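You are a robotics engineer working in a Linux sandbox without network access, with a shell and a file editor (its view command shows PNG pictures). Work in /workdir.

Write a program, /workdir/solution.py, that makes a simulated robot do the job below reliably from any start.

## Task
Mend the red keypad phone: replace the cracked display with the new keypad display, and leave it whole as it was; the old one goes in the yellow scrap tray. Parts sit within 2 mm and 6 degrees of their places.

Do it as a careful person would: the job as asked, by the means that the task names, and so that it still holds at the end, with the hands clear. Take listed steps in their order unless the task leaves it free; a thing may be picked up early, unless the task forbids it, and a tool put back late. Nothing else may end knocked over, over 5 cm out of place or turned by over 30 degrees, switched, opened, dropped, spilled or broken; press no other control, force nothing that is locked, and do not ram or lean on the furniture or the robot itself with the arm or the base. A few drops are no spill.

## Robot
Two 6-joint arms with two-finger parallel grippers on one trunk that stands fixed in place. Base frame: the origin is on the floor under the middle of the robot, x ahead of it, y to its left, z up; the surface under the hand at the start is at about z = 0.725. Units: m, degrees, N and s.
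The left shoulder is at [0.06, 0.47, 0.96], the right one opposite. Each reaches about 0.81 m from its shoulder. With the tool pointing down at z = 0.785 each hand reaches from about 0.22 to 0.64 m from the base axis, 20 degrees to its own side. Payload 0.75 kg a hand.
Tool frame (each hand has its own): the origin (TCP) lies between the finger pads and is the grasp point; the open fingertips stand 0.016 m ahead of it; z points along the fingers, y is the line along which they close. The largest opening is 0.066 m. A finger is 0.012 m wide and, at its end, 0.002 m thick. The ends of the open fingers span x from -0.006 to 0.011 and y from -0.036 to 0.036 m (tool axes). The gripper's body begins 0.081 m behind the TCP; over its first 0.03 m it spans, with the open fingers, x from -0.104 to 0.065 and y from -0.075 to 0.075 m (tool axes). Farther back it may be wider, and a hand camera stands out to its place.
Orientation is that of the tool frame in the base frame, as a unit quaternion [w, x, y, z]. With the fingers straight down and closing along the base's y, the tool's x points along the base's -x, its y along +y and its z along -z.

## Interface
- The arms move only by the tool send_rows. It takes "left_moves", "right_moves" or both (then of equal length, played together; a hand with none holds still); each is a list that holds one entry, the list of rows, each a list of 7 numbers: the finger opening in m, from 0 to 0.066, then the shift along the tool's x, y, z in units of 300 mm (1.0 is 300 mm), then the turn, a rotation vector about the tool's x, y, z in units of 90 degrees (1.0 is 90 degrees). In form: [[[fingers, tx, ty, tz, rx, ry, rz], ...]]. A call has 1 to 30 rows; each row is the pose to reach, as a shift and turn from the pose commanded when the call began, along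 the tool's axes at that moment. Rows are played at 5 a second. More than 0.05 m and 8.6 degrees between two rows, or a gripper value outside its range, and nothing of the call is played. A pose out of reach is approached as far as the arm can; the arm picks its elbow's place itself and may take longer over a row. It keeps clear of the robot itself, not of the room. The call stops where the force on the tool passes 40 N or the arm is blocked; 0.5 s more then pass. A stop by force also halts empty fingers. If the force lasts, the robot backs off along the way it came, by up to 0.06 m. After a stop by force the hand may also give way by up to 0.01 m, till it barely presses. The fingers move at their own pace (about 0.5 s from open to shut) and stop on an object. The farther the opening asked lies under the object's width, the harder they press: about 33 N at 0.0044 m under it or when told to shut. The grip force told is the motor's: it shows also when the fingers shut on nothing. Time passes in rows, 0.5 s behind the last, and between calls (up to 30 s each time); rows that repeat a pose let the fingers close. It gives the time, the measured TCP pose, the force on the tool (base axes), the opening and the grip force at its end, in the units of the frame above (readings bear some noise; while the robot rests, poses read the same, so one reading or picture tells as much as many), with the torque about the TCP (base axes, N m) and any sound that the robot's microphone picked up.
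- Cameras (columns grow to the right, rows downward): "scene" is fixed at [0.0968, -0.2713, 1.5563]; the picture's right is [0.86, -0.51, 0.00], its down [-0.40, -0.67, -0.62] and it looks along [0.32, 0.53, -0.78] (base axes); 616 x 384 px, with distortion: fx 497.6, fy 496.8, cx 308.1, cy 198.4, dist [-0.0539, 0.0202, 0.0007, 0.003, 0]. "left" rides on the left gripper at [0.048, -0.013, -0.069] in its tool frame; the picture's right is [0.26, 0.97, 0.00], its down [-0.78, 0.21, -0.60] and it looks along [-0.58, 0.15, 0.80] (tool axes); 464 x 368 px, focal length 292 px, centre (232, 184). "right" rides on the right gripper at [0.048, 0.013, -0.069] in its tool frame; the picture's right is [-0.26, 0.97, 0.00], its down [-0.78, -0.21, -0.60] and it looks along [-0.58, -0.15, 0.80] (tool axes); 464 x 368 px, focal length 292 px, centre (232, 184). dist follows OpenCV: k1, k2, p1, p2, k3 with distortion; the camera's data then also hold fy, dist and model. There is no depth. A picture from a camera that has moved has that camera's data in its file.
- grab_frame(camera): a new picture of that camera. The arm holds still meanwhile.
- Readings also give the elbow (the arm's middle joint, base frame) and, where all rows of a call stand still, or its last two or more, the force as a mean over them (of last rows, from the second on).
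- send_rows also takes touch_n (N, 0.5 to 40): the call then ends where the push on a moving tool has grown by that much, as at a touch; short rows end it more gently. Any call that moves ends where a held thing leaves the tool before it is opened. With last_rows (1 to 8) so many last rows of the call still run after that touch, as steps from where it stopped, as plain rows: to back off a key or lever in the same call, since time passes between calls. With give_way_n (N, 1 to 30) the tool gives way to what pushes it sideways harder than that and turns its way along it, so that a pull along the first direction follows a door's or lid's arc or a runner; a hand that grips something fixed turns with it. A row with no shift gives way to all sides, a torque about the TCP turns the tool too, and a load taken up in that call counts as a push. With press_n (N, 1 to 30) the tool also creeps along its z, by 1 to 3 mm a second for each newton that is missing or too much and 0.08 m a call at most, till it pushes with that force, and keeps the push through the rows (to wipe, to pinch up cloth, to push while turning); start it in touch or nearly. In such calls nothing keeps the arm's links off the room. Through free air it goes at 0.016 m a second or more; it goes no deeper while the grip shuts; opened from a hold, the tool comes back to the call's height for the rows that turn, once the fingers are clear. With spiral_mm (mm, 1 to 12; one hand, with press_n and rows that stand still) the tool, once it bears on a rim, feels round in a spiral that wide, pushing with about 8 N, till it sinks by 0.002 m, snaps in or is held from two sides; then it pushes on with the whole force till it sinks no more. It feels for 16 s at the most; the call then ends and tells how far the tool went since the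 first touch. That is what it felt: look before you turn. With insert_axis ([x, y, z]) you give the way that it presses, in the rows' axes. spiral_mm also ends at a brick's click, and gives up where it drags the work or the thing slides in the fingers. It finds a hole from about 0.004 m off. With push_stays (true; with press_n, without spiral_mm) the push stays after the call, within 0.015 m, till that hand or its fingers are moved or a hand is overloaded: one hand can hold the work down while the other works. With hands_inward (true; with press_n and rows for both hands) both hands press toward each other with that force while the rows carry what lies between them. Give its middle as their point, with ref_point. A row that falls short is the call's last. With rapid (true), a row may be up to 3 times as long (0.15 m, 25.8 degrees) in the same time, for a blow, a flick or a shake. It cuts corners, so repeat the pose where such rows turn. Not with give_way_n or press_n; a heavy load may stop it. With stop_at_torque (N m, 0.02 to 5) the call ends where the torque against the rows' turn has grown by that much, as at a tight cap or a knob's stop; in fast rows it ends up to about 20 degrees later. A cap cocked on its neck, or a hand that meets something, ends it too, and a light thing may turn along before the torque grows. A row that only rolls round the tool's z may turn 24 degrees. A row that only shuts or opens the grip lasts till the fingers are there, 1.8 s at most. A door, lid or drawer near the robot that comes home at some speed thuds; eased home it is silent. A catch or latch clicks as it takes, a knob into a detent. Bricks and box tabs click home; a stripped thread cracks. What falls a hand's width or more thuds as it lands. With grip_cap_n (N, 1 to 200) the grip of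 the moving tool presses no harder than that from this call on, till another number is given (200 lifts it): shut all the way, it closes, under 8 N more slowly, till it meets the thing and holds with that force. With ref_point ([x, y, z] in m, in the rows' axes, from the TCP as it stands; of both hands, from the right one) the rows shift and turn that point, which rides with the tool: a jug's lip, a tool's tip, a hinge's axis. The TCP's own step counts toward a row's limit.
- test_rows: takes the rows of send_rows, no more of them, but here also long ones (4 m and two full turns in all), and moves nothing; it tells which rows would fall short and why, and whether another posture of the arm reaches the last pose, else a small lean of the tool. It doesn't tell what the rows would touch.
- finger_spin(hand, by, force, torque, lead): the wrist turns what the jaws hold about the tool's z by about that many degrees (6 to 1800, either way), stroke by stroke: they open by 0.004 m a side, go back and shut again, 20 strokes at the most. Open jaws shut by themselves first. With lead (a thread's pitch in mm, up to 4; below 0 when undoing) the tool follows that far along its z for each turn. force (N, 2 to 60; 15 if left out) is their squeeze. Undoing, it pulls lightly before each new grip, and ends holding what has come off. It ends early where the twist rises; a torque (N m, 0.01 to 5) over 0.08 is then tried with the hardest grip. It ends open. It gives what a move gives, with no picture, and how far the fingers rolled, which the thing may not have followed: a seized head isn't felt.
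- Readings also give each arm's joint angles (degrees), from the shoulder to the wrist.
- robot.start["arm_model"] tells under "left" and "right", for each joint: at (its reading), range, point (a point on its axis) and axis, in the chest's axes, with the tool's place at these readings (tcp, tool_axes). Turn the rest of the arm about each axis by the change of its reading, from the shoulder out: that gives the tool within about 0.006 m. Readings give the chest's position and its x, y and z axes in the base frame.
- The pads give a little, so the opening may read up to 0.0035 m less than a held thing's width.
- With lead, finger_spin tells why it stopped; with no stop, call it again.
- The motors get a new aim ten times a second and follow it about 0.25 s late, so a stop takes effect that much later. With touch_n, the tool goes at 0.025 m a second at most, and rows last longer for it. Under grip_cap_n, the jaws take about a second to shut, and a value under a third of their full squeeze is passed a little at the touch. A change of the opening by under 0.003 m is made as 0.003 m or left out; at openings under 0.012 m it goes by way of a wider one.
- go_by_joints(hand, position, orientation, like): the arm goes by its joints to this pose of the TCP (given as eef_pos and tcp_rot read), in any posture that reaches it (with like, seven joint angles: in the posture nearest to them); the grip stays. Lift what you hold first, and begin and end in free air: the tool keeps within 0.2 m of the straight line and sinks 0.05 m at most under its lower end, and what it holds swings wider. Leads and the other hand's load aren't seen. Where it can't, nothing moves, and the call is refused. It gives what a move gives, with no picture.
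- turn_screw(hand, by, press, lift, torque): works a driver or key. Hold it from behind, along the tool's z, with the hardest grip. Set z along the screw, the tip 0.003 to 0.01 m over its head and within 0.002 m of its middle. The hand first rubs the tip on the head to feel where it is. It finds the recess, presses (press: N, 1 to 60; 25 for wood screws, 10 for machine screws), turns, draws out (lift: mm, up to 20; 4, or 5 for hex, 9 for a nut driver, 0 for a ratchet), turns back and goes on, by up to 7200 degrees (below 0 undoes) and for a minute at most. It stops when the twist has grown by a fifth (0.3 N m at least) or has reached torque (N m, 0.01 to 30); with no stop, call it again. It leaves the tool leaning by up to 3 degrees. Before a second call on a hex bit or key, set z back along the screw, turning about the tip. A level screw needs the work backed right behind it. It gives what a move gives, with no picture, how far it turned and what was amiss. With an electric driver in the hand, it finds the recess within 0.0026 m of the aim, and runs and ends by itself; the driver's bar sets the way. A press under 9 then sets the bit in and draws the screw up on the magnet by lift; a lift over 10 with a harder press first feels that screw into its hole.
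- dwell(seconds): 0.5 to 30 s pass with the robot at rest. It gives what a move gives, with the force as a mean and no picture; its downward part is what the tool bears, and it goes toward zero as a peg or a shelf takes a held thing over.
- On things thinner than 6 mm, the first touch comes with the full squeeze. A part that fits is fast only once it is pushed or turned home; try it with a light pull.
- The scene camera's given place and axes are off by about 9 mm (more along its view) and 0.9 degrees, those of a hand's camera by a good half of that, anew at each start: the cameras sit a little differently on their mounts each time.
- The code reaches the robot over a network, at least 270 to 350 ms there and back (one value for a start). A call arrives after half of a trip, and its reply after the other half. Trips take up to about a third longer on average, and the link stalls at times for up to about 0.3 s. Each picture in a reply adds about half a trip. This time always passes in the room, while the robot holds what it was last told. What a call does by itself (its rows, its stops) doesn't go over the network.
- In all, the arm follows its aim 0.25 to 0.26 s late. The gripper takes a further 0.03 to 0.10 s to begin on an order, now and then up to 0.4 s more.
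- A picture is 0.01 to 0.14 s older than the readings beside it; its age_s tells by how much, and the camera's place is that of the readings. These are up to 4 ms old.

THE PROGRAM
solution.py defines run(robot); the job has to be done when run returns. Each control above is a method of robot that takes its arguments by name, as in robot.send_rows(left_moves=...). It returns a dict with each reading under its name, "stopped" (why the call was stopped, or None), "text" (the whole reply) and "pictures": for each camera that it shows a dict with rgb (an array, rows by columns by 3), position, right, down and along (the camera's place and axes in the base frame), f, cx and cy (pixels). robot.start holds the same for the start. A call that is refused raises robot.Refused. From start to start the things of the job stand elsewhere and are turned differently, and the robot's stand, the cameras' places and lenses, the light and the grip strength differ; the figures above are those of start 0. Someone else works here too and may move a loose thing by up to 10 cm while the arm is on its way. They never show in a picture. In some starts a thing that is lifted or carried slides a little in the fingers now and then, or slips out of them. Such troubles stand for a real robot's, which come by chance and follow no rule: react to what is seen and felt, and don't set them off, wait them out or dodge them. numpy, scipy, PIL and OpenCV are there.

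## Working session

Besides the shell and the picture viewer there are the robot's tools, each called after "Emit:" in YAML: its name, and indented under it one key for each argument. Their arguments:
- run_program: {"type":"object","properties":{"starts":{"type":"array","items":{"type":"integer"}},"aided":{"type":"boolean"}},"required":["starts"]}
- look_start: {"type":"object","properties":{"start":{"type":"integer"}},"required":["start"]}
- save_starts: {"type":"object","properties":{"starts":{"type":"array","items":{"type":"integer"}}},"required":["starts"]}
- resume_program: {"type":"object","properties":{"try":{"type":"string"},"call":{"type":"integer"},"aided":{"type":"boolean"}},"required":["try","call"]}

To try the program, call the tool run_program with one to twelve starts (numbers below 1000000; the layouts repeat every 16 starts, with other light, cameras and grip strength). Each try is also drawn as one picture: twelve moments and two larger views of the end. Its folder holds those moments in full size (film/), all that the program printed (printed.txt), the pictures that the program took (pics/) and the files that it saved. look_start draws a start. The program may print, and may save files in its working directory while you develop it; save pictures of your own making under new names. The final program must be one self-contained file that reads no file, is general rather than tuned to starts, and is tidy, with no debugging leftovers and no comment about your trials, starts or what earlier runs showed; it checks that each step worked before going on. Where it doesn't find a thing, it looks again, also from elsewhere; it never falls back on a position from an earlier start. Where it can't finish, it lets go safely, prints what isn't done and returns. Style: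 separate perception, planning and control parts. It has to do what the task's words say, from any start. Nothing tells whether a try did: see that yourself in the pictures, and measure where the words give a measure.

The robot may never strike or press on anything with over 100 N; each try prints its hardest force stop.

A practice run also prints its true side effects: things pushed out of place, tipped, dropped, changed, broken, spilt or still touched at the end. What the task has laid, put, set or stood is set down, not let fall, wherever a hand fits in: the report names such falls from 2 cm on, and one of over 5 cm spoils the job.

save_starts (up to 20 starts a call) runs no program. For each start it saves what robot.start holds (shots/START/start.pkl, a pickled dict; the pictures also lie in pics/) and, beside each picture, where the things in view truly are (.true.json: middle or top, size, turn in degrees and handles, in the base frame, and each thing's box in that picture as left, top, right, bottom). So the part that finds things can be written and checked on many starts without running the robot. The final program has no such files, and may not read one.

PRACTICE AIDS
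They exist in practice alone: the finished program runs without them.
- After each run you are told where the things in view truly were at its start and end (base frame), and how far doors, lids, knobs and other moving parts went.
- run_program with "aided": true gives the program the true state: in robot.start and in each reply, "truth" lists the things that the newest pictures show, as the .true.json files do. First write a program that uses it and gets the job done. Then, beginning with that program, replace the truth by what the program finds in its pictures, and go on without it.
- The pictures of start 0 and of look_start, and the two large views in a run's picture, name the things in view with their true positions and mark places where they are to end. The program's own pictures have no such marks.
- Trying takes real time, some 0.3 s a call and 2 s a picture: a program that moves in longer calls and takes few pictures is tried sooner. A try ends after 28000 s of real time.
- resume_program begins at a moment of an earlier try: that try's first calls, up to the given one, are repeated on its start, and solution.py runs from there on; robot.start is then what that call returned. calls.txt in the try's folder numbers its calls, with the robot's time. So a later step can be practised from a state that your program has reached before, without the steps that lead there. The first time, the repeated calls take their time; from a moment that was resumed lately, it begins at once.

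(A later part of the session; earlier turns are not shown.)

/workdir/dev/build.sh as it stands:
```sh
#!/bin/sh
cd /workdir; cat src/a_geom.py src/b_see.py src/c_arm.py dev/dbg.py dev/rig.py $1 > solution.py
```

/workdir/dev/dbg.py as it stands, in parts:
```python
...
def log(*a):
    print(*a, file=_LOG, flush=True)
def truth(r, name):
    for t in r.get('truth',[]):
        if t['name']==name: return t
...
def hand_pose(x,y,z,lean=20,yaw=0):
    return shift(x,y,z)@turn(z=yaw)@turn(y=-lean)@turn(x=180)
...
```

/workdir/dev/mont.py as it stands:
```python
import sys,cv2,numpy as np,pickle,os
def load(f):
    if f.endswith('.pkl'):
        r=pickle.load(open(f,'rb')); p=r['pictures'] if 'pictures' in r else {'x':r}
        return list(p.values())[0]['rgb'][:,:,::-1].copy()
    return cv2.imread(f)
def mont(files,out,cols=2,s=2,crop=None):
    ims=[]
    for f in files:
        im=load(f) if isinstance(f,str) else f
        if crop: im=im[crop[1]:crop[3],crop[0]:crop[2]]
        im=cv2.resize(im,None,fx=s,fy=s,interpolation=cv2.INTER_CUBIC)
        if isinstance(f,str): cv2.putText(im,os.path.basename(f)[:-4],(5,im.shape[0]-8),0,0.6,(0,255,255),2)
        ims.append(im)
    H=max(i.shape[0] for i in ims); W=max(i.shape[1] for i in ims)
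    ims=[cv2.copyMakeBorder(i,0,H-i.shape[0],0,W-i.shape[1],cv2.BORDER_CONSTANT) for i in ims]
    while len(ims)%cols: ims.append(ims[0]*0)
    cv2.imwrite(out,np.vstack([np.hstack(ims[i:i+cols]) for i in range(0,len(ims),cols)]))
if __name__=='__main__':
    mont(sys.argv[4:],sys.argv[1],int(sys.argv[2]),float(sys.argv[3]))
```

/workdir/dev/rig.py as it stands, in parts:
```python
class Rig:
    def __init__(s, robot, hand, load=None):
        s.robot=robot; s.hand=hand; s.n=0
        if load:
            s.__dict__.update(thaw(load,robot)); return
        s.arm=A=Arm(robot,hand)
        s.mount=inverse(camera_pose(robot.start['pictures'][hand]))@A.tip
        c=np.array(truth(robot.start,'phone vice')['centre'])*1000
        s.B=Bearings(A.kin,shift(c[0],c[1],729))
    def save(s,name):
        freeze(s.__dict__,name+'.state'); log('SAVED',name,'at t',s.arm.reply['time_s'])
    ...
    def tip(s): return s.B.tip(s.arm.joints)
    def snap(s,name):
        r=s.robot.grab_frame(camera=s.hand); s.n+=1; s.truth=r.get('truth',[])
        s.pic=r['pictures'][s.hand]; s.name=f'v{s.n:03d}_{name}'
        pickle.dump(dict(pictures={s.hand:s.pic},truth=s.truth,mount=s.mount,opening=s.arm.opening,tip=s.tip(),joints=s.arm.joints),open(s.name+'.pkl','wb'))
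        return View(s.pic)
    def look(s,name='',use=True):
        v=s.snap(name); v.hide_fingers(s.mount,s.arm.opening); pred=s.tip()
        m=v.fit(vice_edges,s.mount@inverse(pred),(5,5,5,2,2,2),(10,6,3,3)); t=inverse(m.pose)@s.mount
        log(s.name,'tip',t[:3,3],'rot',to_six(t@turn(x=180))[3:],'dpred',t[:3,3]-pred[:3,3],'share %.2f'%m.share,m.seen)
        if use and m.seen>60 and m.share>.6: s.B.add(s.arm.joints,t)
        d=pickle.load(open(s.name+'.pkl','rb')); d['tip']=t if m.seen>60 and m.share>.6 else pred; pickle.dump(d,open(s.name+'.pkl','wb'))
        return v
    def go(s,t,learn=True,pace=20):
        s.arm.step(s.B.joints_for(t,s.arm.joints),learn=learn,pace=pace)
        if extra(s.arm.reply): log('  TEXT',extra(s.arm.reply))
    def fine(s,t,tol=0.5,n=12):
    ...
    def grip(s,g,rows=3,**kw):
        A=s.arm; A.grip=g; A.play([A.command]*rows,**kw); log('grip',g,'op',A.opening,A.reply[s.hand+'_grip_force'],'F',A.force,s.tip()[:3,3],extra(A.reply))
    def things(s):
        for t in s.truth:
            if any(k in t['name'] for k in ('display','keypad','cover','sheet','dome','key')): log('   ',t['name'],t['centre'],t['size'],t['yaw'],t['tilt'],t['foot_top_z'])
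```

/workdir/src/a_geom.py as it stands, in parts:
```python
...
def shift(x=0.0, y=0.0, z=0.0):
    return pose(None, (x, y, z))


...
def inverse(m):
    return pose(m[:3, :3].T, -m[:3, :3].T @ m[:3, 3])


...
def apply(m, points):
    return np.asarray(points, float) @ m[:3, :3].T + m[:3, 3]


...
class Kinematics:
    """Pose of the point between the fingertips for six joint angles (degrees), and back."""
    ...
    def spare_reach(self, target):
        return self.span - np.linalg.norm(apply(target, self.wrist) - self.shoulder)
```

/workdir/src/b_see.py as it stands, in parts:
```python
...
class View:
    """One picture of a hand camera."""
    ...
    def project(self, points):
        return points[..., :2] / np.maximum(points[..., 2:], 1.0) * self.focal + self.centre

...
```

Emit:
run_program:
  starts: [3]
  aided: true

```text
start 3: the program ran to its end; ended at 46 s after 35 calls; force stops 0; side effects: none; picture: runs/011_start3/film.png
truly, at the start (base frame, m): new keypad display middle [0.367, 0.075, 0.738], turned -90.0 degrees; grey keypad middle [0.342, 0.17, 0.763], turned -90.0 degrees; keypad phone body middle [0.37, 0.17, 0.753], turned -90.0 degrees; steel display bezel middle [0.391, 0.17, 0.76], turned -90.0 degrees; red front cover middle [0.37, 0.17, 0.76], turned -90.0 degrees; cracked display middle [0.391, 0.17, 0.758], turned -90.0 degrees; scrap top [0.345, -0.014, 0.733], turned -102.0 degrees; yellow scrap tray middle [0.345, -0.014, 0.74], turned -102.0 degrees; phone vice middle [0.37, 0.17, 0.742], turned -90.0 degrees; green repair mat middle [0.37, 0.17, 0.73], turned -90.0 degrees; spare battery middle [0.55, 0.265, 0.727], turned -84.0 degrees; charger switch middle [0.525, -0.15, 0.747], turned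 to -12.0 degrees (shut -12.0, open 12.0); red screwdriver middle [0.57, 0.013, 0.732], turned -86.0 degrees; stand rest middle [0.653, 0.592, 0.764], turned to 0.0 degrees (shut -15.0, open 30.0); battery charger middle [0.57, -0.12, 0.737], turned -90.0 degrees; spare battery middle [0.562, 0.18, 0.727], turned -93.0 degrees
truly, at the end (base frame, m): new keypad display middle [0.367, 0.075, 0.738], turned -90.0 degrees; grey keypad middle [0.342, 0.17, 0.763], turned -90.0 degrees; keypad phone body middle [0.37, 0.17, 0.753], turned -90.0 degrees; steel display bezel middle [0.391, 0.17, 0.76], turned -90.0 degrees; red front cover middle [0.37, 0.17, 0.76], turned -90.0 degrees; cracked display middle [0.391, 0.17, 0.758], turned -90.0 degrees; scrap top [0.345, -0.014, 0.733], turned -102.0 degrees; spare battery middle [0.55, 0.265, 0.727], turned -84.0 degrees; green repair mat middle [0.37, 0.17, 0.73], turned -90.0 degrees; phone vice middle [0.37, 0.17, 0.742], turned -90.0 degrees; spare battery middle [0.562, 0.18, 0.727], turned -93.0 degrees; yellow cleaning sponge middle [0.665, 0.215, 0.733]; spare battery middle [0.574, 0.095, 0.727], turned -88.0 degrees; yellow scrap tray middle [0.345, -0.014, 0.74], turned -102.0 degrees; stand rest middle [0.653, 0.592, 0.764], turned to 0.0 degrees (shut -15.0, open 30.0); phone stand middle [0.672, 0.58, 0.74], turned -152.0 degrees
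truly, parts that move: charger switch turns from -12 (shut) to 12 (open) degrees: -12 at the start, -12 to -12 on the way, -12 at the end; stand rest turns from -15 (shut) to 30 (open) degrees: 0 at the start, 0 to 0 on the way, 0 at the end
```

```bash
cd /workdir && cut -c1-200 runs/011_start3/log.txt; cat > dev/off.py <<'E'
import os,sys,glob
os.chdir('/workdir/tmp')
for f in ('../src/a_geom.py','../src/b_see.py','../dev/dbg.py'): exec(open(f).read())
os.chdir('/workdir')
def getv(f):
    d=pickle.load(open(glob.glob(f)[0],'rb')); v=View(list(d['pictures'].values())[0]); v.d=d
    v.M=d['mount']@inverse(d['tip']); v.name=os.path.basename(glob.glob(f)[0]); return v
def rect(v,z,x0,x1,y0,y1,s=8,M=None,d=10,gain=1):
    M=v.M if M is None else M
    xs=np.arange(x1,x0,-1/s); ys=np.arange(y1,y0,-1/s)
    X,Y=np.meshgrid(xs,ys,indexing='ij'); uv=v.project(apply(M,np.stack([X,Y,X*0+z],-1)))
    im=cv2.remap(v.rgb[:,:,::-1],uv[...,0].astype(np.float32),uv[...,1].astype(np.float32),cv2.INTER_CUBIC)
    im=np.clip(im*float(gain),0,255).astype(np.uint8)
    for x in range(int(np.ceil(x0/d))*d,int(x1)+1,d):
        r=int(round((x1-x)*s)); cv2.line(im,(0,r),(10,r),(255,255,0),1); cv2.putText(im,str(x),(12,r+4),0,0.4,(255,255,0),1)
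        for y in range(int(np.ceil(y0/d))*d,int(y1)+1,d): cv2.circle(im,(int(round((y1-y)*s)),r),1,(255,0,255),-1)
    for y in range(int(np.ceil(y0/d))*d,int(y1)+1,d):
        u=int(round((y1-y)*s)); cv2.line(im,(u,0),(u,10),(255,255,0),1); cv2.putText(im,str(y),(u-10,22),0,0.4,(255,255,0),1)
    return im
def tile(ims,cols,out='tmp/m.png'):
    H=max(i.shape[0] for i in ims); W=max(i.shape[1] for i in ims)
    ims=[cv2.copyMakeBorder(i,0,H-i.shape[0],0,W-i.shape[1],cv2.BORDER_CONSTANT) for i in ims]
    while len(ims)%cols: ims.append(ims[0]*0)
    cv2.imwrite(out,np.vstack([np.hstack(ims[i:i+cols]) for i in range(0,len(ims),cols)]))
E
cat > tmp/p1.py <<'E'
exec(open('/workdir/dev/off.py').read())
tile([rect(getv('runs/011_start3/v%03d*'%k),7,-80,80,70,210,4) for k in (6,13,14,15,16,17)],3)
E
python3 tmp/p1.py
```

```text
mount [ 3.37 -0.89 -3.3   0.18  0.12  0.33] 0.954954954954955 [0.13 0.08 0.22 0.28 0.28 0.18]
first 0.7118413093054191 1.0 187
v002_ tip [-3.56  3.37 65.26] rot [  0.92 -19.61  -0.15] dpred [ 0.37  0.21 -0.31] share 1.00 164
v003_ tip [27.59 33.06 84.3 ] rot [  0.51 -19.4    0.18] dpred [-1.02  0.43  0.24] share 1.00 213
v004_ tip [-28.54  27.78  90.38] rot [ -0.03 -20.09  -0.17] dpred [ 0.94  0.37 -0.12] share 1.00 141
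v005_ tip [ -1.72  62.49 108.37] rot [ -2.3  -21.15   0.15] dpred [-2.62  3.83 -1.82] share 0.96 171
v006_ tip [ -0.    95.57 119.27] rot [ -1.47 -19.93   0.6 ] dpred [-0.67  4.86 -1.67] share 0.88 168
v007_ tip [ -0.7  -52.72  93.9 ] rot [  2.06 -19.41  -0.54] dpred [-0.9  -4.84 -3.56] share 1.00 119
v008_ tip [ -0.31 -80.59  97.33] rot [  0.56 -19.7   -0.01] dpred [ 0.12 -2.01 -0.41] share 0.97 77
v009_ tip [  0.33 -97.99  49.35] rot [ -0.04 -19.79  -0.22] dpred [-0.05 -1.55 -0.31] share 0.94 30
v010_ tip [ -0.39 -97.17  23.36] rot [  0.11 -19.95  -0.03] dpred [-0.19 -2.58 -1.28] share 0.95 19
  TEXT ['left hand out of reach, approached as far as the arm can: row 6 (row 6: the arm would meet the other arm; short by 0.014 m and 0.0 degrees)']
v011_ tip [  -0.54 -166.72   70.81] rot [ -0.02 -19.67  -0.1 ] dpred [-0.  0. -0.] share 0.00 0
v012_ tip [-2.24  6.2  88.4 ] rot [  1.42 -19.64  -1.13] dpred [ 0.12 -0.11 -0.09] share 1.00 172
v013_ tip [  2.93 145.11 111.53] rot [  0.06 -19.99  -0.83] dpred [ 1.66 -0.07  4.24] share 0.93 67
v014_ tip [ 48.1  106.1   42.86] rot [  0.23 -19.47  -0.5 ] dpred [0.55 0.17 0.75] share 0.99 71
v015_ tip [-48.4  101.61  46.53] rot [ -0.36 -20.64  -0.82] dpred [-0.22  0.6  -0.37] share 0.97 31
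v016_ tip [-43.23 178.54  52.47] rot [ -0.3  -20.98  -0.87] dpred [-0.59 -2.17  2.71] share 1.00 5
v017_ tip [ 52.18 180.43  48.18] rot [ -0.11 -20.41  -1.29] dpred [ 0. -0. -0.] share 0.00 0
```

View /workdir/tmp/m.png

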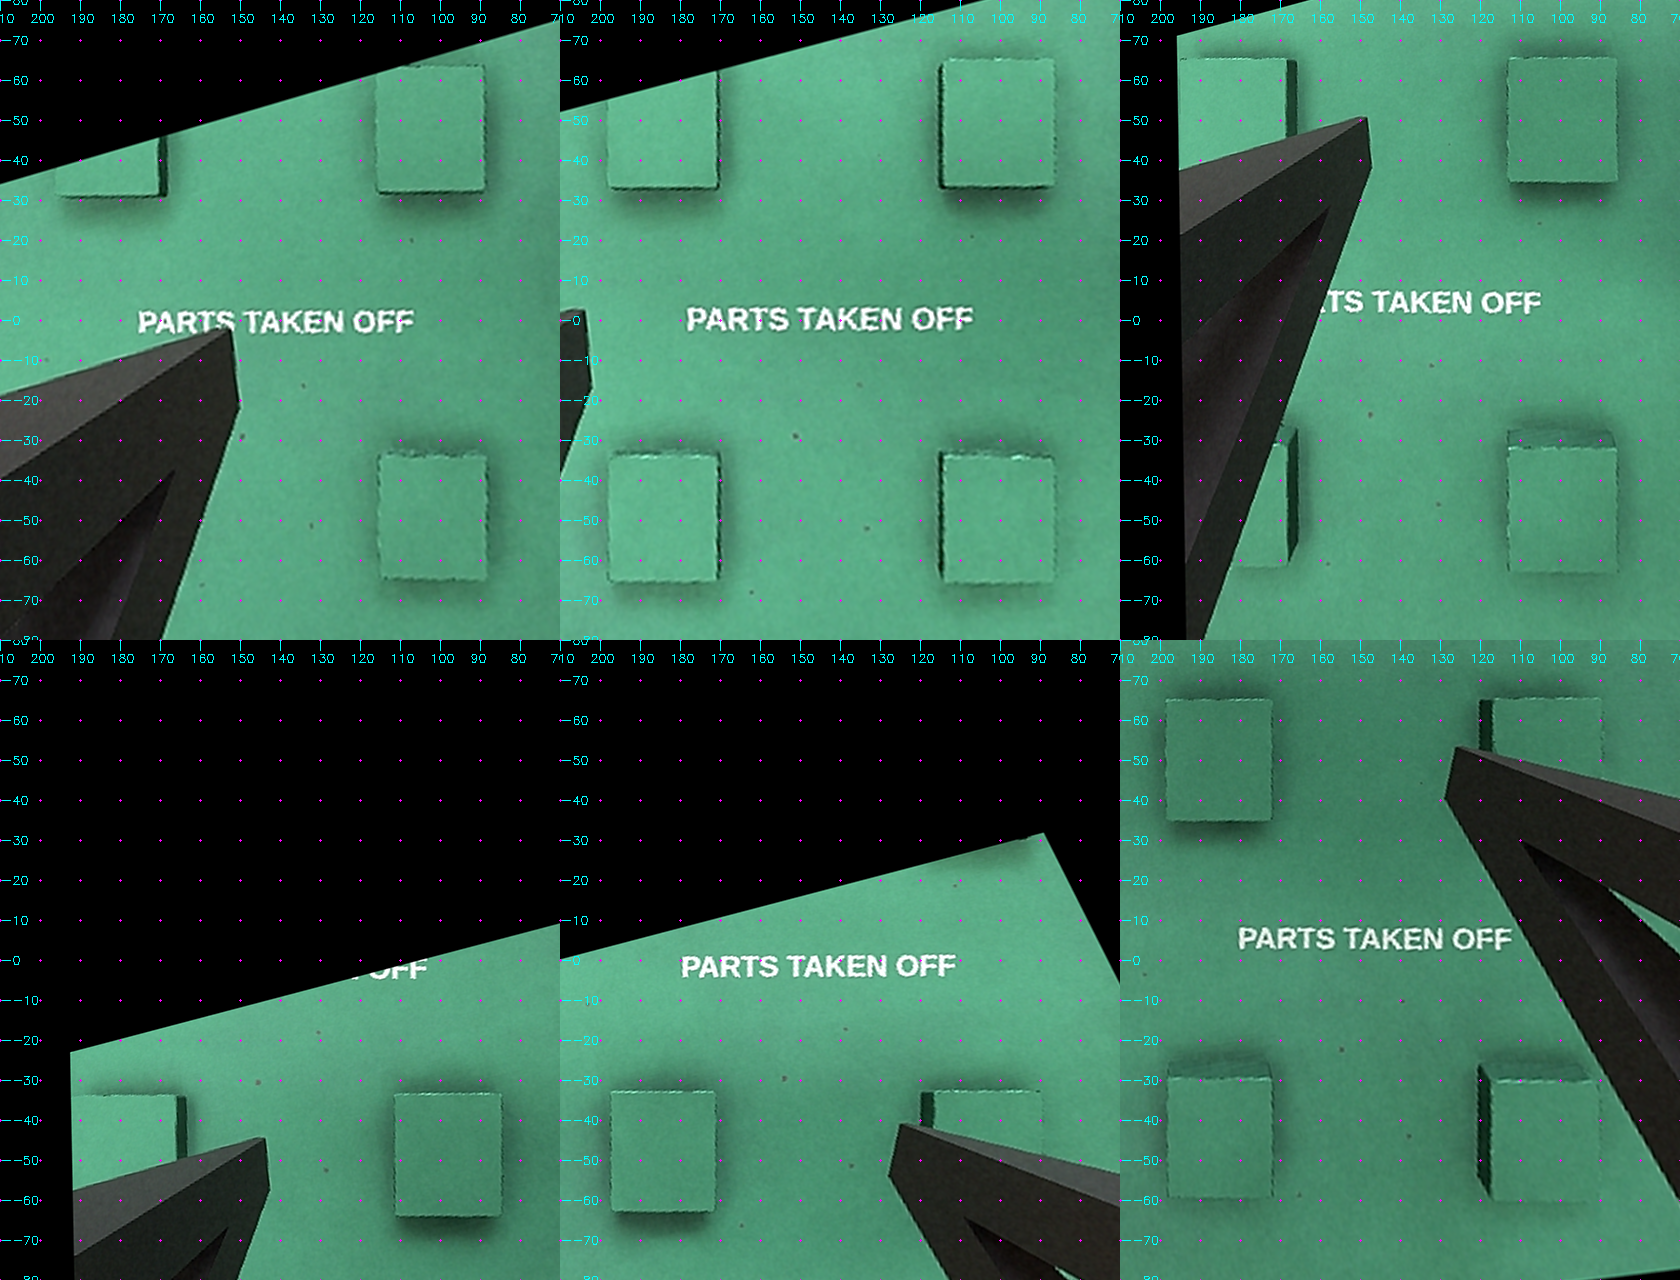

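```bash
cd /workdir
cat > tmp/r1.py <<'E'
exec(open('/workdir/dev/off.py').read())
import json
for s in (0,1,2,4,5,6,8,9,10,11,12,13):
    st=pickle.load(open(f'shots/{s}/start.pkl','rb'))
    T=json.load(open(glob.glob(f'shots/{s}/pics/*scene.true.json')[0])); T=T if isinstance(T,list) else T.get('things',T)
    g=lambda n:[np.array(t['centre'])*1000 for t in T if t['name']==n]
    c=g('phone vice')[0]; c[2]=729
    tr=g('yellow scrap tray'); tr=(tr[0]-c) if tr else np.array([0,-180,0])
    out=f'{s:2d} {c[:2]} '
    for h in ('left','right'):
        K=Kinematics(st,h); out+=' | '+h[0]+' '
        for p in [(-27,0,30),(22,0,30),(0,-95,8),(tr[0],tr[1],5),(-50,100,8),(50,100,8),(-50,185,8),(50,185,8)]:
            ok=[l for l in range(0,60) if K.spare_reach(shift(*c)@hand_pose(*p,l))>12 and K.spare_reach(shift(*c)@shift(z=50)@hand_pose(*p,l))>12]
            out+='%3s'%(ok[0] if ok else '-')
    print(out, Kinematics(st,'left').shoulder, Kinematics(st,'right').shoulder, np.round(st['left_eef_pos'],2), np.round(st['right_eef_pos'],2))
E
python3 tmp/r1.py
```

```text
 0 [370. 170.]  | l   0  0  0  0  0  0  0  0 | r   -  - 20  0  -  -  -  - [ 60.1 469.9 960. ] [  60.1 -470.1  960. ] [0.39 0.36 1.  ] [ 0.35 -0.01  0.98]
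 1 [470.  70.]  | l   0  0 22  -  0  0  0  0 | r  40  -  5  0  -  -  -  - [ 59.8 469.9 959.9] [  59.8 -470.1  959.9] [0.37 0.19 1.  ] [ 0.38 -0.18  0.97]
 2 [370.  20.]  | l   0  0 20  -  0  0  0  0 | r   0  0  0  0  -  -  -  - [ 60.1 469.9 960.1] [  60.1 -470.1  960.1] [0.27 0.1  1.06] [ 0.32 -0.14  1.03]
 4 [320.  20.]  | l   0  0  7  -  0  0  0  0 | r   0  0  0  0  -  -  -  - [ 60.  470.2 959.9] [  60.  -469.8  959.9] [0.34 0.09 1.01] [ 0.42 -0.23  1.  ]
 5 [370. 120.]  | l   0  0  0 11  0  0  0  0 | r   -  -  0  0  -  -  -  - [ 60.  470.1 960.1] [  60.  -469.9  960.1] [0.4  0.25 1.04] [ 0.34 -0.09  0.98]
 6 [420.  70.]  | l   0  0  9  0  0  0  0  0 | r  24 39  0  0  -  -  -  - [ 60.2 469.8 960.1] [  60.2 -470.2  960.1] [0.38 0.16 0.98] [ 0.33 -0.12  1.02]
 8 [370. -30.]  | l   0  4  -  -  0  0  0  0 | r   0  0  0  0  4 32  -  - [ 60.1 470.1 959.9] [  60.1 -469.9  959.9] [0.34 0.1  1.03] [ 0.4  -0.25  0.97]
 9 [470. -30.]  | l  18 31  -  -  0  6  0  0 | r   0 10  0  0 32  -  -  - [ 60.  470.1 960. ] [  60.  -469.9  960. ] [0.33 0.11 1.04] [ 0.39 -0.23  0.99]
10 [520. 120.]  | l   0  1 18  -  0  0  0  0 | r   -  - 39  8  -  -  -  - [ 60.  470.1 960. ] [  60.  -469.9  960. ] [0.41 0.29 1.02] [ 0.28 -0.06  0.94]
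11 [420. 120.]  | l   0  0  0 25  0  0  0  0 | r   -  -  9  0  -  -  -  - [ 60.  469.8 960. ] [  60.  -470.2  960. ] [0.43 0.34 1.03] [ 0.34 -0.07  1.  ]
12 [420. 170.]  | l   0  0  0  3  0  0  0  0 | r   -  - 36  0  -  -  -  - [ 60.1 470.1 960. ] [  60.1 -469.9  960. ] [0.45 0.33 1.  ] [ 0.35 -0.06  0.99]
13 [420. -30.]  | l   5 17  -  -  0  0  0  0 | r   0  0  0  0 17  -  -  - [ 60.  469.9 960.1] [  60.  -470.1  960.1] [0.34 0.1  0.98] [ 0.44 -0.33  1.01]
```

```bash
cd /workdir
cat > dev/e9.py <<'E'
def run(robot):
    R=Rig(robot,'left',load='/workdir/runs/010_start3/pre.state'); A=R.arm; R.n=20
    R.grip(0,grip_cap_n=20)
    R.go(hand_pose(0,0,45),learn=False); R.go(hand_pose(0,0,70)); R.snap('up')
    R.go(hand_pose(50,185,60)); R.fine(hand_pose(50,185,20),1)
    for z in (14,11,9,7,5,3,1):
        R.go(hand_pose(50,185,z),learn=False); R.snap('down%d'%z); t=truth({'truth':R.truth},'red front cover'); log(z,R.tip()[:3,3],A.force,t['centre'],t['foot_top_z'],t['tilt'])
    R.grip(66); R.go(hand_pose(50,185,60),learn=False); R.snap('parked'); R.things()
    R.go(hand_pose(0,0,70)); R.look(); R.things()
    R.save('open')
    for p in [(0,0,45),(-25,0,45),(25,0,45),(-10,20,50),(-10,-20,50),(-20,0,45,5),(0,0,50,45)]:
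        R.go(hand_pose(*p)); R.look(use=False)
E
dev/build.sh dev/e9.py; sed -n 18,24p runs/010_start3/calls.txt
```

```text
18 24.6 s send_rows
19 26.1 s send_rows
20 27.5 s send_rows
21 27.8 s grab_frame
22 29.8 s send_rows
23 30.1 s grab_frame
24 31.7 s send_rows
```

Emit:
resume_program:
  try: "010_start3"
  call: 21
  aided: true

```text
start 3: the program ran to its end; ended at 82 s after 43 calls; force stops 0; side effects: none; picture: runs/012_start3/film.png
truly, at the start (base frame, m): new keypad display middle [0.367, 0.075, 0.738], turned -90.0 degrees; grey keypad middle [0.342, 0.17, 0.763], turned -90.0 degrees; keypad phone body middle [0.37, 0.17, 0.753], turned -90.0 degrees; steel display bezel middle [0.391, 0.17, 0.76], turned -90.0 degrees; red front cover middle [0.37, 0.17, 0.76], turned -90.0 degrees; cracked display middle [0.391, 0.17, 0.758], turned -90.0 degrees; scrap top [0.345, -0.014, 0.733], turned -102.0 degrees; yellow scrap tray middle [0.345, -0.014, 0.74], turned -102.0 degrees; phone vice middle [0.37, 0.17, 0.742], turned -90.0 degrees; green repair mat middle [0.37, 0.17, 0.73], turned -90.0 degrees; spare battery middle [0.55, 0.265, 0.727], turned -84.0 degrees; charger switch middle [0.525, -0.15, 0.747], turned to -12.0 degrees (shut -12.0, open 12.0); red screwdriver middle [0.57, 0.013, 0.732], turned -86.0 degrees; stand rest middle [0.653, 0.592, 0.764], turned to 0.0 degrees (shut -15.0, open 30.0); battery charger middle [0.57, -0.12, 0.737], turned -90.0 degrees; spare battery middle [0.562, 0.18, 0.727], turned -93.0 degrees
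truly, at the end (base frame, m): new keypad display middle [0.368, 0.075, 0.738], turned -90.0 degrees; white key board middle [0.343, 0.171, 0.759], turned -90.0 degrees; grey keypad middle [0.342, 0.171, 0.763], turned -90.0 degrees; keypad phone body middle [0.369, 0.17, 0.753], turned -90.0 degrees; steel display bezel middle [0.391, 0.17, 0.76], turned -90.0 degrees; red front cover middle [0.416, 0.356, 0.733], turned -90.0 degrees; cracked display middle [0.391, 0.17, 0.758], turned -90.0 degrees; scrap top [0.345, -0.014, 0.733], turned -102.0 degrees; phone vice middle [0.369, 0.17, 0.742], turned -90.0 degrees; green repair mat middle [0.37, 0.17, 0.73], turned -90.0 degrees; yellow scrap tray middle [0.345, -0.014, 0.74], turned -102.0 degrees; spare battery middle [0.562, 0.18, 0.727], turned -93.0 degrees; spare battery middle [0.55, 0.265, 0.727], turned -84.0 degrees; spare battery middle [0.574, 0.095, 0.727], turned -88.0 degrees; red screwdriver middle [0.57, 0.013, 0.732], turned -86.0 degrees; yellow cleaning sponge middle [0.665, 0.215, 0.733]
truly, parts that move: charger switch turns from -12 (shut) to 12 (open) degrees: -12 at the start, -12 to -12 on the way, -12 at the end; stand rest turns from -15 (shut) to 30 (open) degrees: 0 at the start, 0 to 0 on the way, 0 at the end
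```

```bash
cd /workdir && cut -c1-200 runs/012_start3/log.txt; python3 dev/mont.py tmp/m.png 2 2 runs/012_start3/v0{29,31,35,37}*.pkl
```

```text
grip 0 op 47.4 19.0 F [-0.4  0.1 -0.6] [ 0.73 -0.39 29.91] []
  TEXT ['heard: pop']
fine 5 [-0.46 -1.   -0.11]
14 [ 50.23 185.78  13.27] [ 0.9 -0.1 -0.7] [0.415, 0.356, 0.743] [0.738, 0.748] 1
11 [ 48.84 185.37   9.98] [-0.6 -0.6 -0.9] [0.413, 0.356, 0.74] [0.735, 0.745] 1
9 [ 48.6  185.6    8.18] [-0.5  0.  -1.7] [0.413, 0.356, 0.738] [0.732, 0.743] 1
7 [ 50.55 184.9    7.04] [ 0.3  0.3 -0.2] [0.415, 0.355, 0.737] [0.732, 0.741] 0
5 [ 49.57 184.76   4.73] [-0.3 -0.9  0.1] [0.414, 0.355, 0.734] [0.729, 0.739] 1
3 [ 50.55 185.02   4.01] [0.  0.  1.1] [0.415, 0.355, 0.733] [0.729, 0.738] 0
1 [ 51.79 185.52   3.28] [-3.4  0.4  6.2] [0.416, 0.356, 0.733] [0.729, 0.737] 0
grip 66 op 65.9 0.1 F [-0.1  0.5  1.7] [ 52.28 185.4    3.46] []
    new keypad display [0.368, 0.075, 0.738] [0.036, 0.051, 0.005] -90.0 0 [0.736, 0.741]
    white key board [0.343, 0.171, 0.759] [0.038, 0.048, 0.006] -90.0 0 [0.755, 0.762]
    grey keypad [0.342, 0.171, 0.763] [0.038, 0.046, 0.005] -90.0 0 [0.76, 0.765]
    keypad phone body [0.369, 0.17, 0.753] [0.048, 0.112, 0.008] -90.0 0 [0.749, 0.757]
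    steel display bezel [0.391, 0.17, 0.76] [0.042, 0.057, 0.004] -90.0 0 [0.758, 0.761]
    red front cover [0.416, 0.356, 0.733] [0.048, 0.112, 0.008] -90.0 0 [0.729, 0.738]
    cracked display [0.391, 0.17, 0.758] [0.036, 0.051, 0.005] -90.0 0 [0.755, 0.76]
v030_ tip [-2.65  1.7  66.64] rot [  0.26 -19.52   0.15] dpred [ 0.69 -0.63 -0.03] share 1.00 165
    new keypad display [0.368, 0.075, 0.738] [0.036, 0.051, 0.005] -90.0 0 [0.736, 0.741]
    white key board [0.343, 0.171, 0.759] [0.038, 0.048, 0.006] -90.0 0 [0.755, 0.762]
    grey keypad [0.342, 0.171, 0.763] [0.038, 0.046, 0.005] -90.0 0 [0.76, 0.765]
    keypad phone body [0.369, 0.17, 0.753] [0.048, 0.112, 0.008] -90.0 0 [0.749, 0.757]
    steel display bezel [0.391, 0.17, 0.76] [0.042, 0.057, 0.004] -90.0 0 [0.758, 0.761]
    red front cover [0.416, 0.356, 0.733] [0.048, 0.112, 0.008] -90.0 0 [0.729, 0.738]
    cracked display [0.391, 0.17, 0.758] [0.036, 0.051, 0.005] -90.0 0 [0.755, 0.76]
SAVED open at t 64.4
v031_ tip [ 0.81 -0.69 44.81] rot [  0.04 -20.18  -0.25] dpred [ 0.16 -1.42  0.08] share 1.00 149
v032_ tip [-24.21   0.35  44.48] rot [  0.01 -20.03  -0.22] dpred [ 0.29 -0.12  0.08] share 1.00 126
v033_ tip [28.44  1.72 45.89] rot [ -0.06 -20.52   0.33] dpred [-0.63  0.29  0.13] share 1.00 187
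v034_ tip [-11.94  20.15  49.45] rot [  0.13 -19.74  -0.24] dpred [-0.45 -0.17  0.05] share 1.00 137
v035_ tip [ -8.32 -20.44  51.58] rot [ -0.21 -20.42   0.16] dpred [ 0.41 -0.7  -0.13] share 1.00 116
v036_ tip [-22.26  -1.61  45.18] rot [-0.11 -4.78 -0.52] dpred [-0.16 -0.23 -0.01] share 1.00 116
v037_ tip [ 1.14 -1.37 49.99] rot [ -0.42 -45.27   0.1 ] dpred [0.69 0.3  0.72] share 1.00 187
```

View /workdir/tmp/m.png

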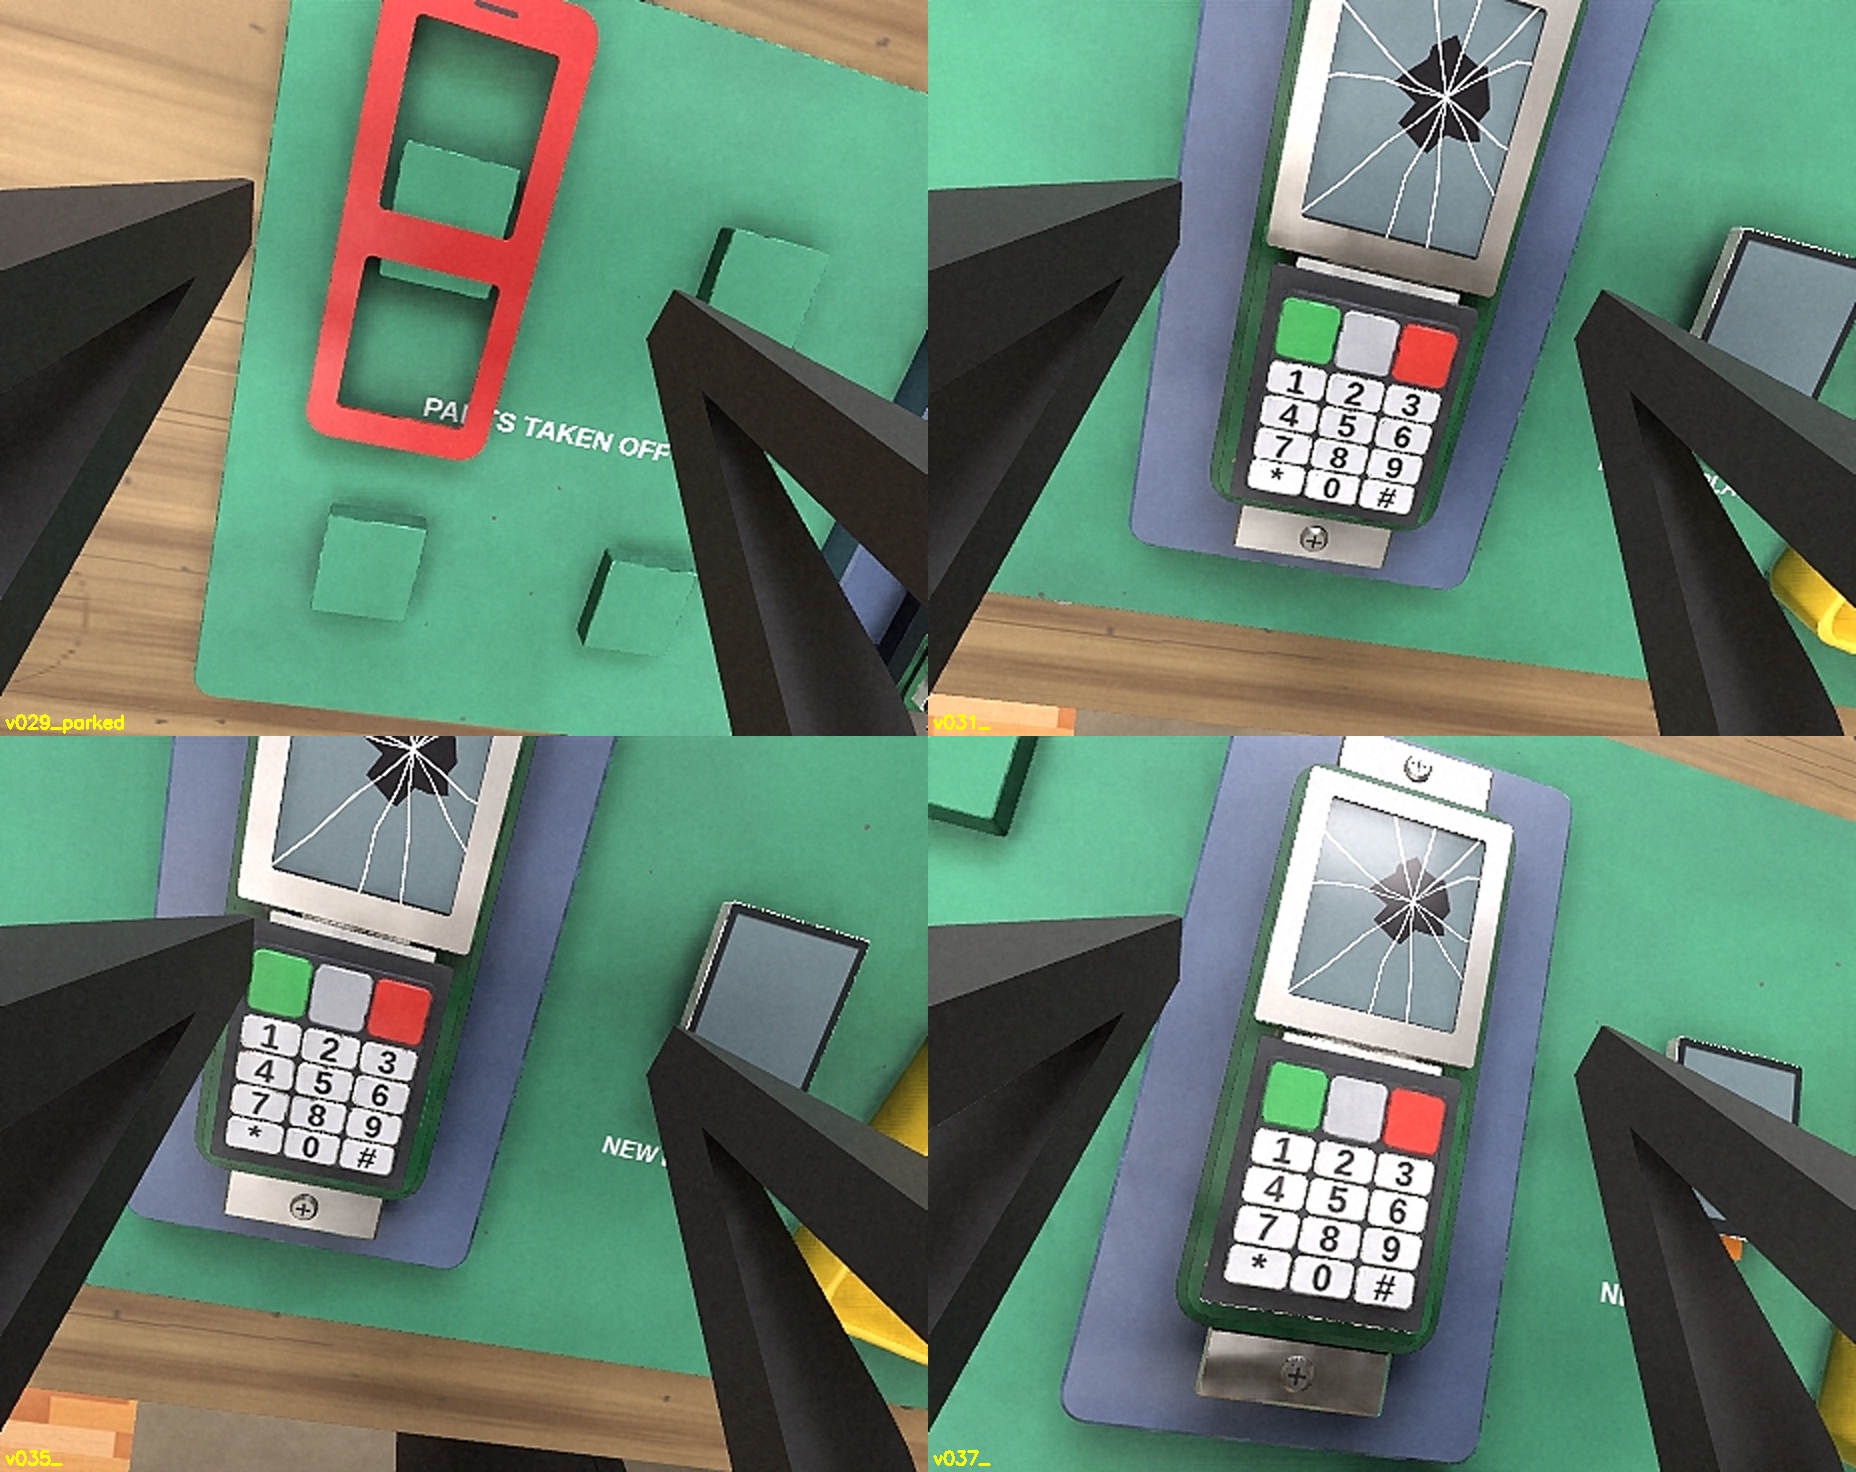

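```bash
cd /workdir && cat > dev/e10.py <<'E'
def sideviews(R,tag):
    R.go(hand_pose(0,0,60)); R.look(tag)
    for p in [(-25,0,45),(25,0,45),(0,0,50,45),(0,0,45,-15),(-25,0,45,0,60),(-25,0,42,-25,90),(20,0,42,-25,90),(20,0,45,0,60),(0,0,60)]:
        R.go(hand_pose(*p)); R.look(tag,use=False)
def run(robot):
    R=Rig(robot,'left',load='/workdir/runs/012_start3/open.state'); A=R.arm; R.n=40
    sideviews(R,'open')
E
dev/build.sh dev/e10.py; grep -n "64\.[0-9] s" runs/012_start3/calls.txt; tail -3 runs/012_start3/calls.txt; cat > tmp/p1.py <<'E'
exec(open('/workdir/dev/off.py').read())
tile([rect(getv('runs/012_start3/v%03d*'%k),z,-62,62,-30,30,9) for k,z in ((32,32),(33,32),(37,32))],3)
E
python3 tmp/p1.py
```

```text
49:49 64.4 s send_rows
50:50 64.7 s grab_frame
62 78.6 s grab_frame
63 81.6 s send_rows
64 81.9 s grab_frame
```

View /workdir/tmp/m.png

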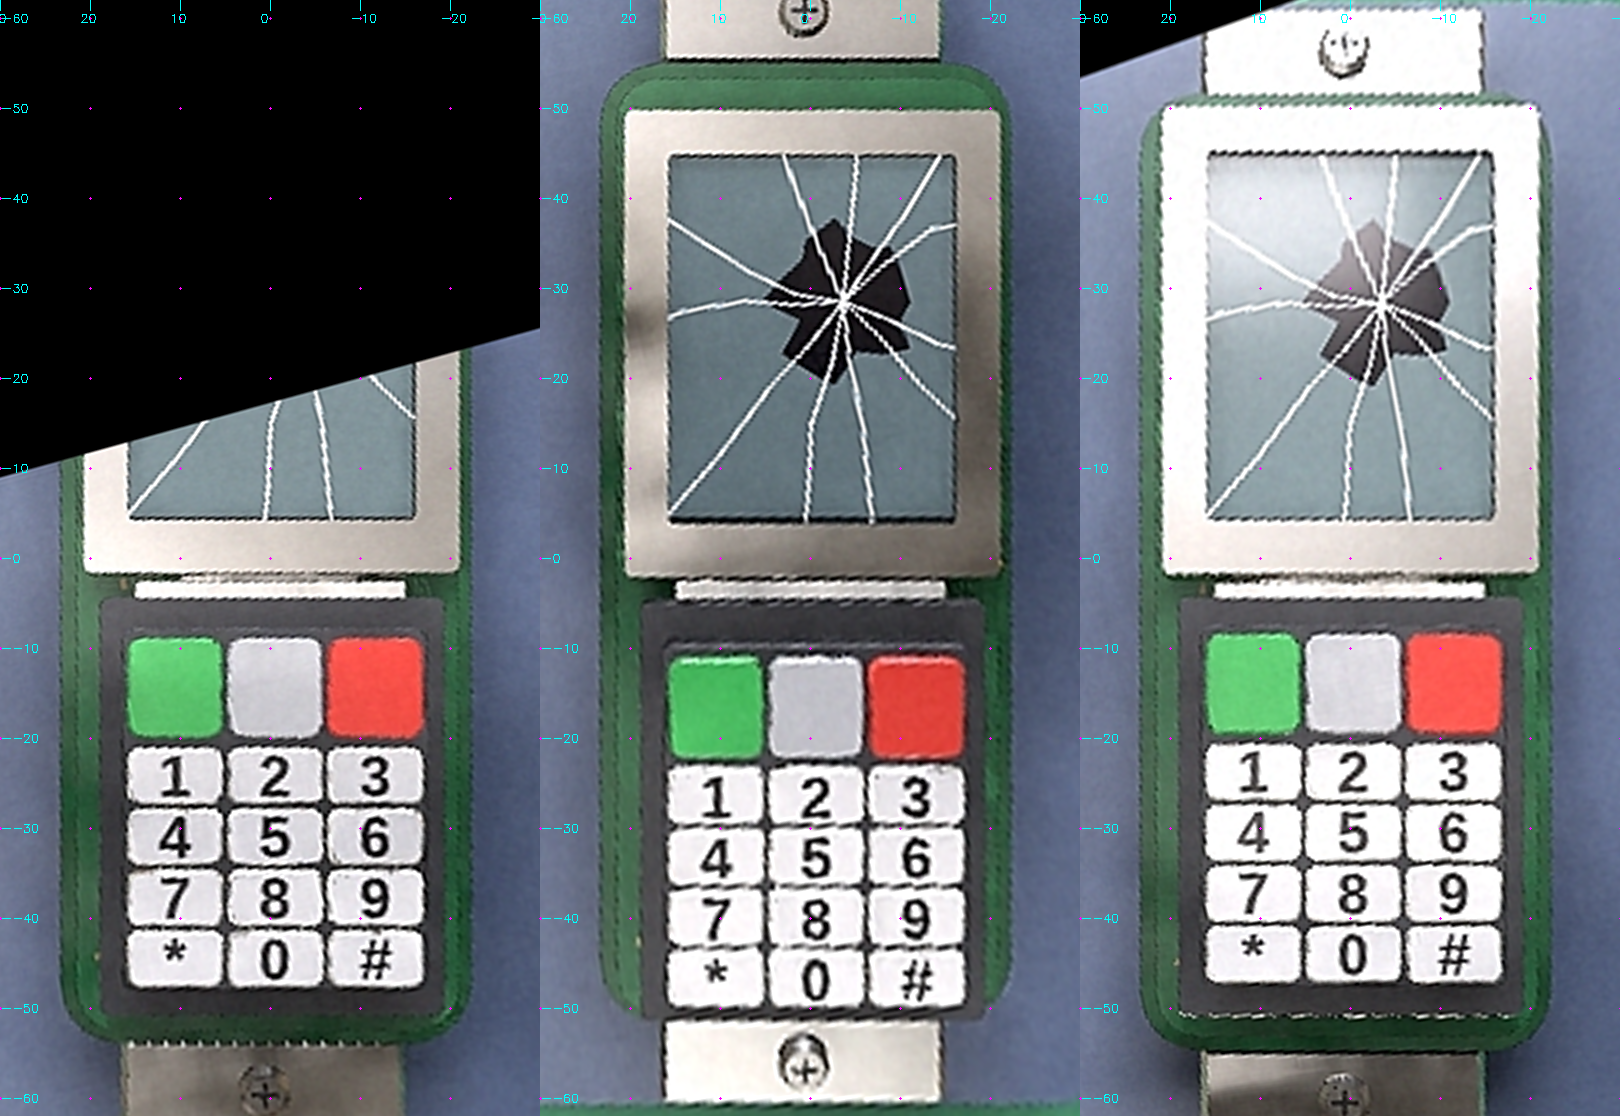

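Emit:
resume_program:
  try: "012_start3"
  call: 50
  aided: true

```text
start 3: the program ran to its end; ended at 96 s after 20 calls; force stops 0; side effects: none; picture: runs/013_start3/film.png
truly, at the start (base frame, m): new keypad display middle [0.367, 0.075, 0.738], turned -90.0 degrees; grey keypad middle [0.342, 0.17, 0.763], turned -90.0 degrees; keypad phone body middle [0.37, 0.17, 0.753], turned -90.0 degrees; steel display bezel middle [0.391, 0.17, 0.76], turned -90.0 degrees; red front cover middle [0.37, 0.17, 0.76], turned -90.0 degrees; cracked display middle [0.391, 0.17, 0.758], turned -90.0 degrees; scrap top [0.345, -0.014, 0.733], turned -102.0 degrees; yellow scrap tray middle [0.345, -0.014, 0.74], turned -102.0 degrees; phone vice middle [0.37, 0.17, 0.742], turned -90.0 degrees; green repair mat middle [0.37, 0.17, 0.73], turned -90.0 degrees; spare battery middle [0.55, 0.265, 0.727], turned -84.0 degrees; charger switch middle [0.525, -0.15, 0.747], turned to -12.0 degrees (shut -12.0, open 12.0); red screwdriver middle [0.57, 0.013, 0.732], turned -86.0 degrees; stand rest middle [0.653, 0.592, 0.764], turned to 0.0 degrees (shut -15.0, open 30.0); battery charger middle [0.57, -0.12, 0.737], turned -90.0 degrees; spare battery middle [0.562, 0.18, 0.727], turned -93.0 degrees
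truly, at the end (base frame, m): new keypad display middle [0.368, 0.075, 0.738], turned -90.0 degrees; white key board middle [0.343, 0.171, 0.759], turned -90.0 degrees; grey keypad middle [0.342, 0.171, 0.763], turned -90.0 degrees; keypad phone body middle [0.369, 0.17, 0.753], turned -90.0 degrees; steel display bezel middle [0.391, 0.17, 0.76], turned -90.0 degrees; red front cover middle [0.416, 0.356, 0.733], turned -90.0 degrees; cracked display middle [0.391, 0.17, 0.758], turned -90.0 degrees; scrap top [0.345, -0.014, 0.733], turned -102.0 degrees; phone vice middle [0.369, 0.17, 0.742], turned -90.0 degrees; green repair mat middle [0.37, 0.17, 0.73], turned -90.0 degrees; yellow scrap tray middle [0.345, -0.014, 0.74], turned -102.0 degrees; spare battery middle [0.562, 0.18, 0.727], turned -93.0 degrees; spare battery middle [0.55, 0.265, 0.727], turned -84.0 degrees; spare battery middle [0.574, 0.095, 0.727], turned -88.0 degrees; red screwdriver middle [0.57, 0.013, 0.732], turned -86.0 degrees; yellow cleaning sponge middle [0.665, 0.215, 0.733]
truly, parts that move: charger switch turns from -12 (shut) to 12 (open) degrees: -12 at the start, -12 to -12 on the way, -12 at the end; stand rest turns from -15 (shut) to 30 (open) degrees: 0 at the start, 0 to 0 on the way, 0 at the end
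```

```bash
cd /workdir && cut -c1-200 runs/013_start3/log.txt; python3 dev/mont.py tmp/m.png 2 2 runs/013_start3/v0{45,46,47,48}*.pkl
```

```text
v041_open tip [ 1.22  0.83 59.32] rot [  0.21 -20.24  -0.02] dpred [-0.51  0.64 -0.14] share 1.00 167
v042_open tip [-22.42   0.39  45.97] rot [ -0.08 -20.14  -0.01] dpred [ 0.25 -0.73  0.24] share 1.00 127
v043_open tip [25.57  0.8  43.9 ] rot [  0.23 -19.63  -0.17] dpred [ 0.29 -0.19 -0.01] share 1.00 177
v044_open tip [ 1.5  -2.26 52.25] rot [ -0.76 -44.83   0.14] dpred [1.03 0.21 0.51] share 1.00 188
v045_open tip [-2.7   1.12 44.51] rot [ 0.05 15.36 -0.26] dpred [ 0.42 -0.78  0.6 ] share 0.87 118
v046_open tip [-26.3   -0.84  42.9 ] rot [ 0.22 -0.38 59.82] dpred [ 0.44 -1.1   0.3 ] share 1.00 94
v047_open tip [-24.09   0.68  40.79] rot [-19.7   19.5   88.21] dpred [-0.14  2.76 -1.77] share 0.78 61
v048_open tip [19.92  3.06 41.59] rot [-19.94  19.11  88.04] dpred [ 0.29  1.06 -0.36] share 0.72 55
v049_open tip [19.33 -0.66 44.42] rot [-0.39 -0.16 60.31] dpred [-0.17 -0.39  0.37] share 1.00 111
v050_open tip [-1.46 -1.03 60.61] rot [ -0.19 -19.88  -0.15] dpred [ 0.28 -0.38  0.01] share 1.00 153
```

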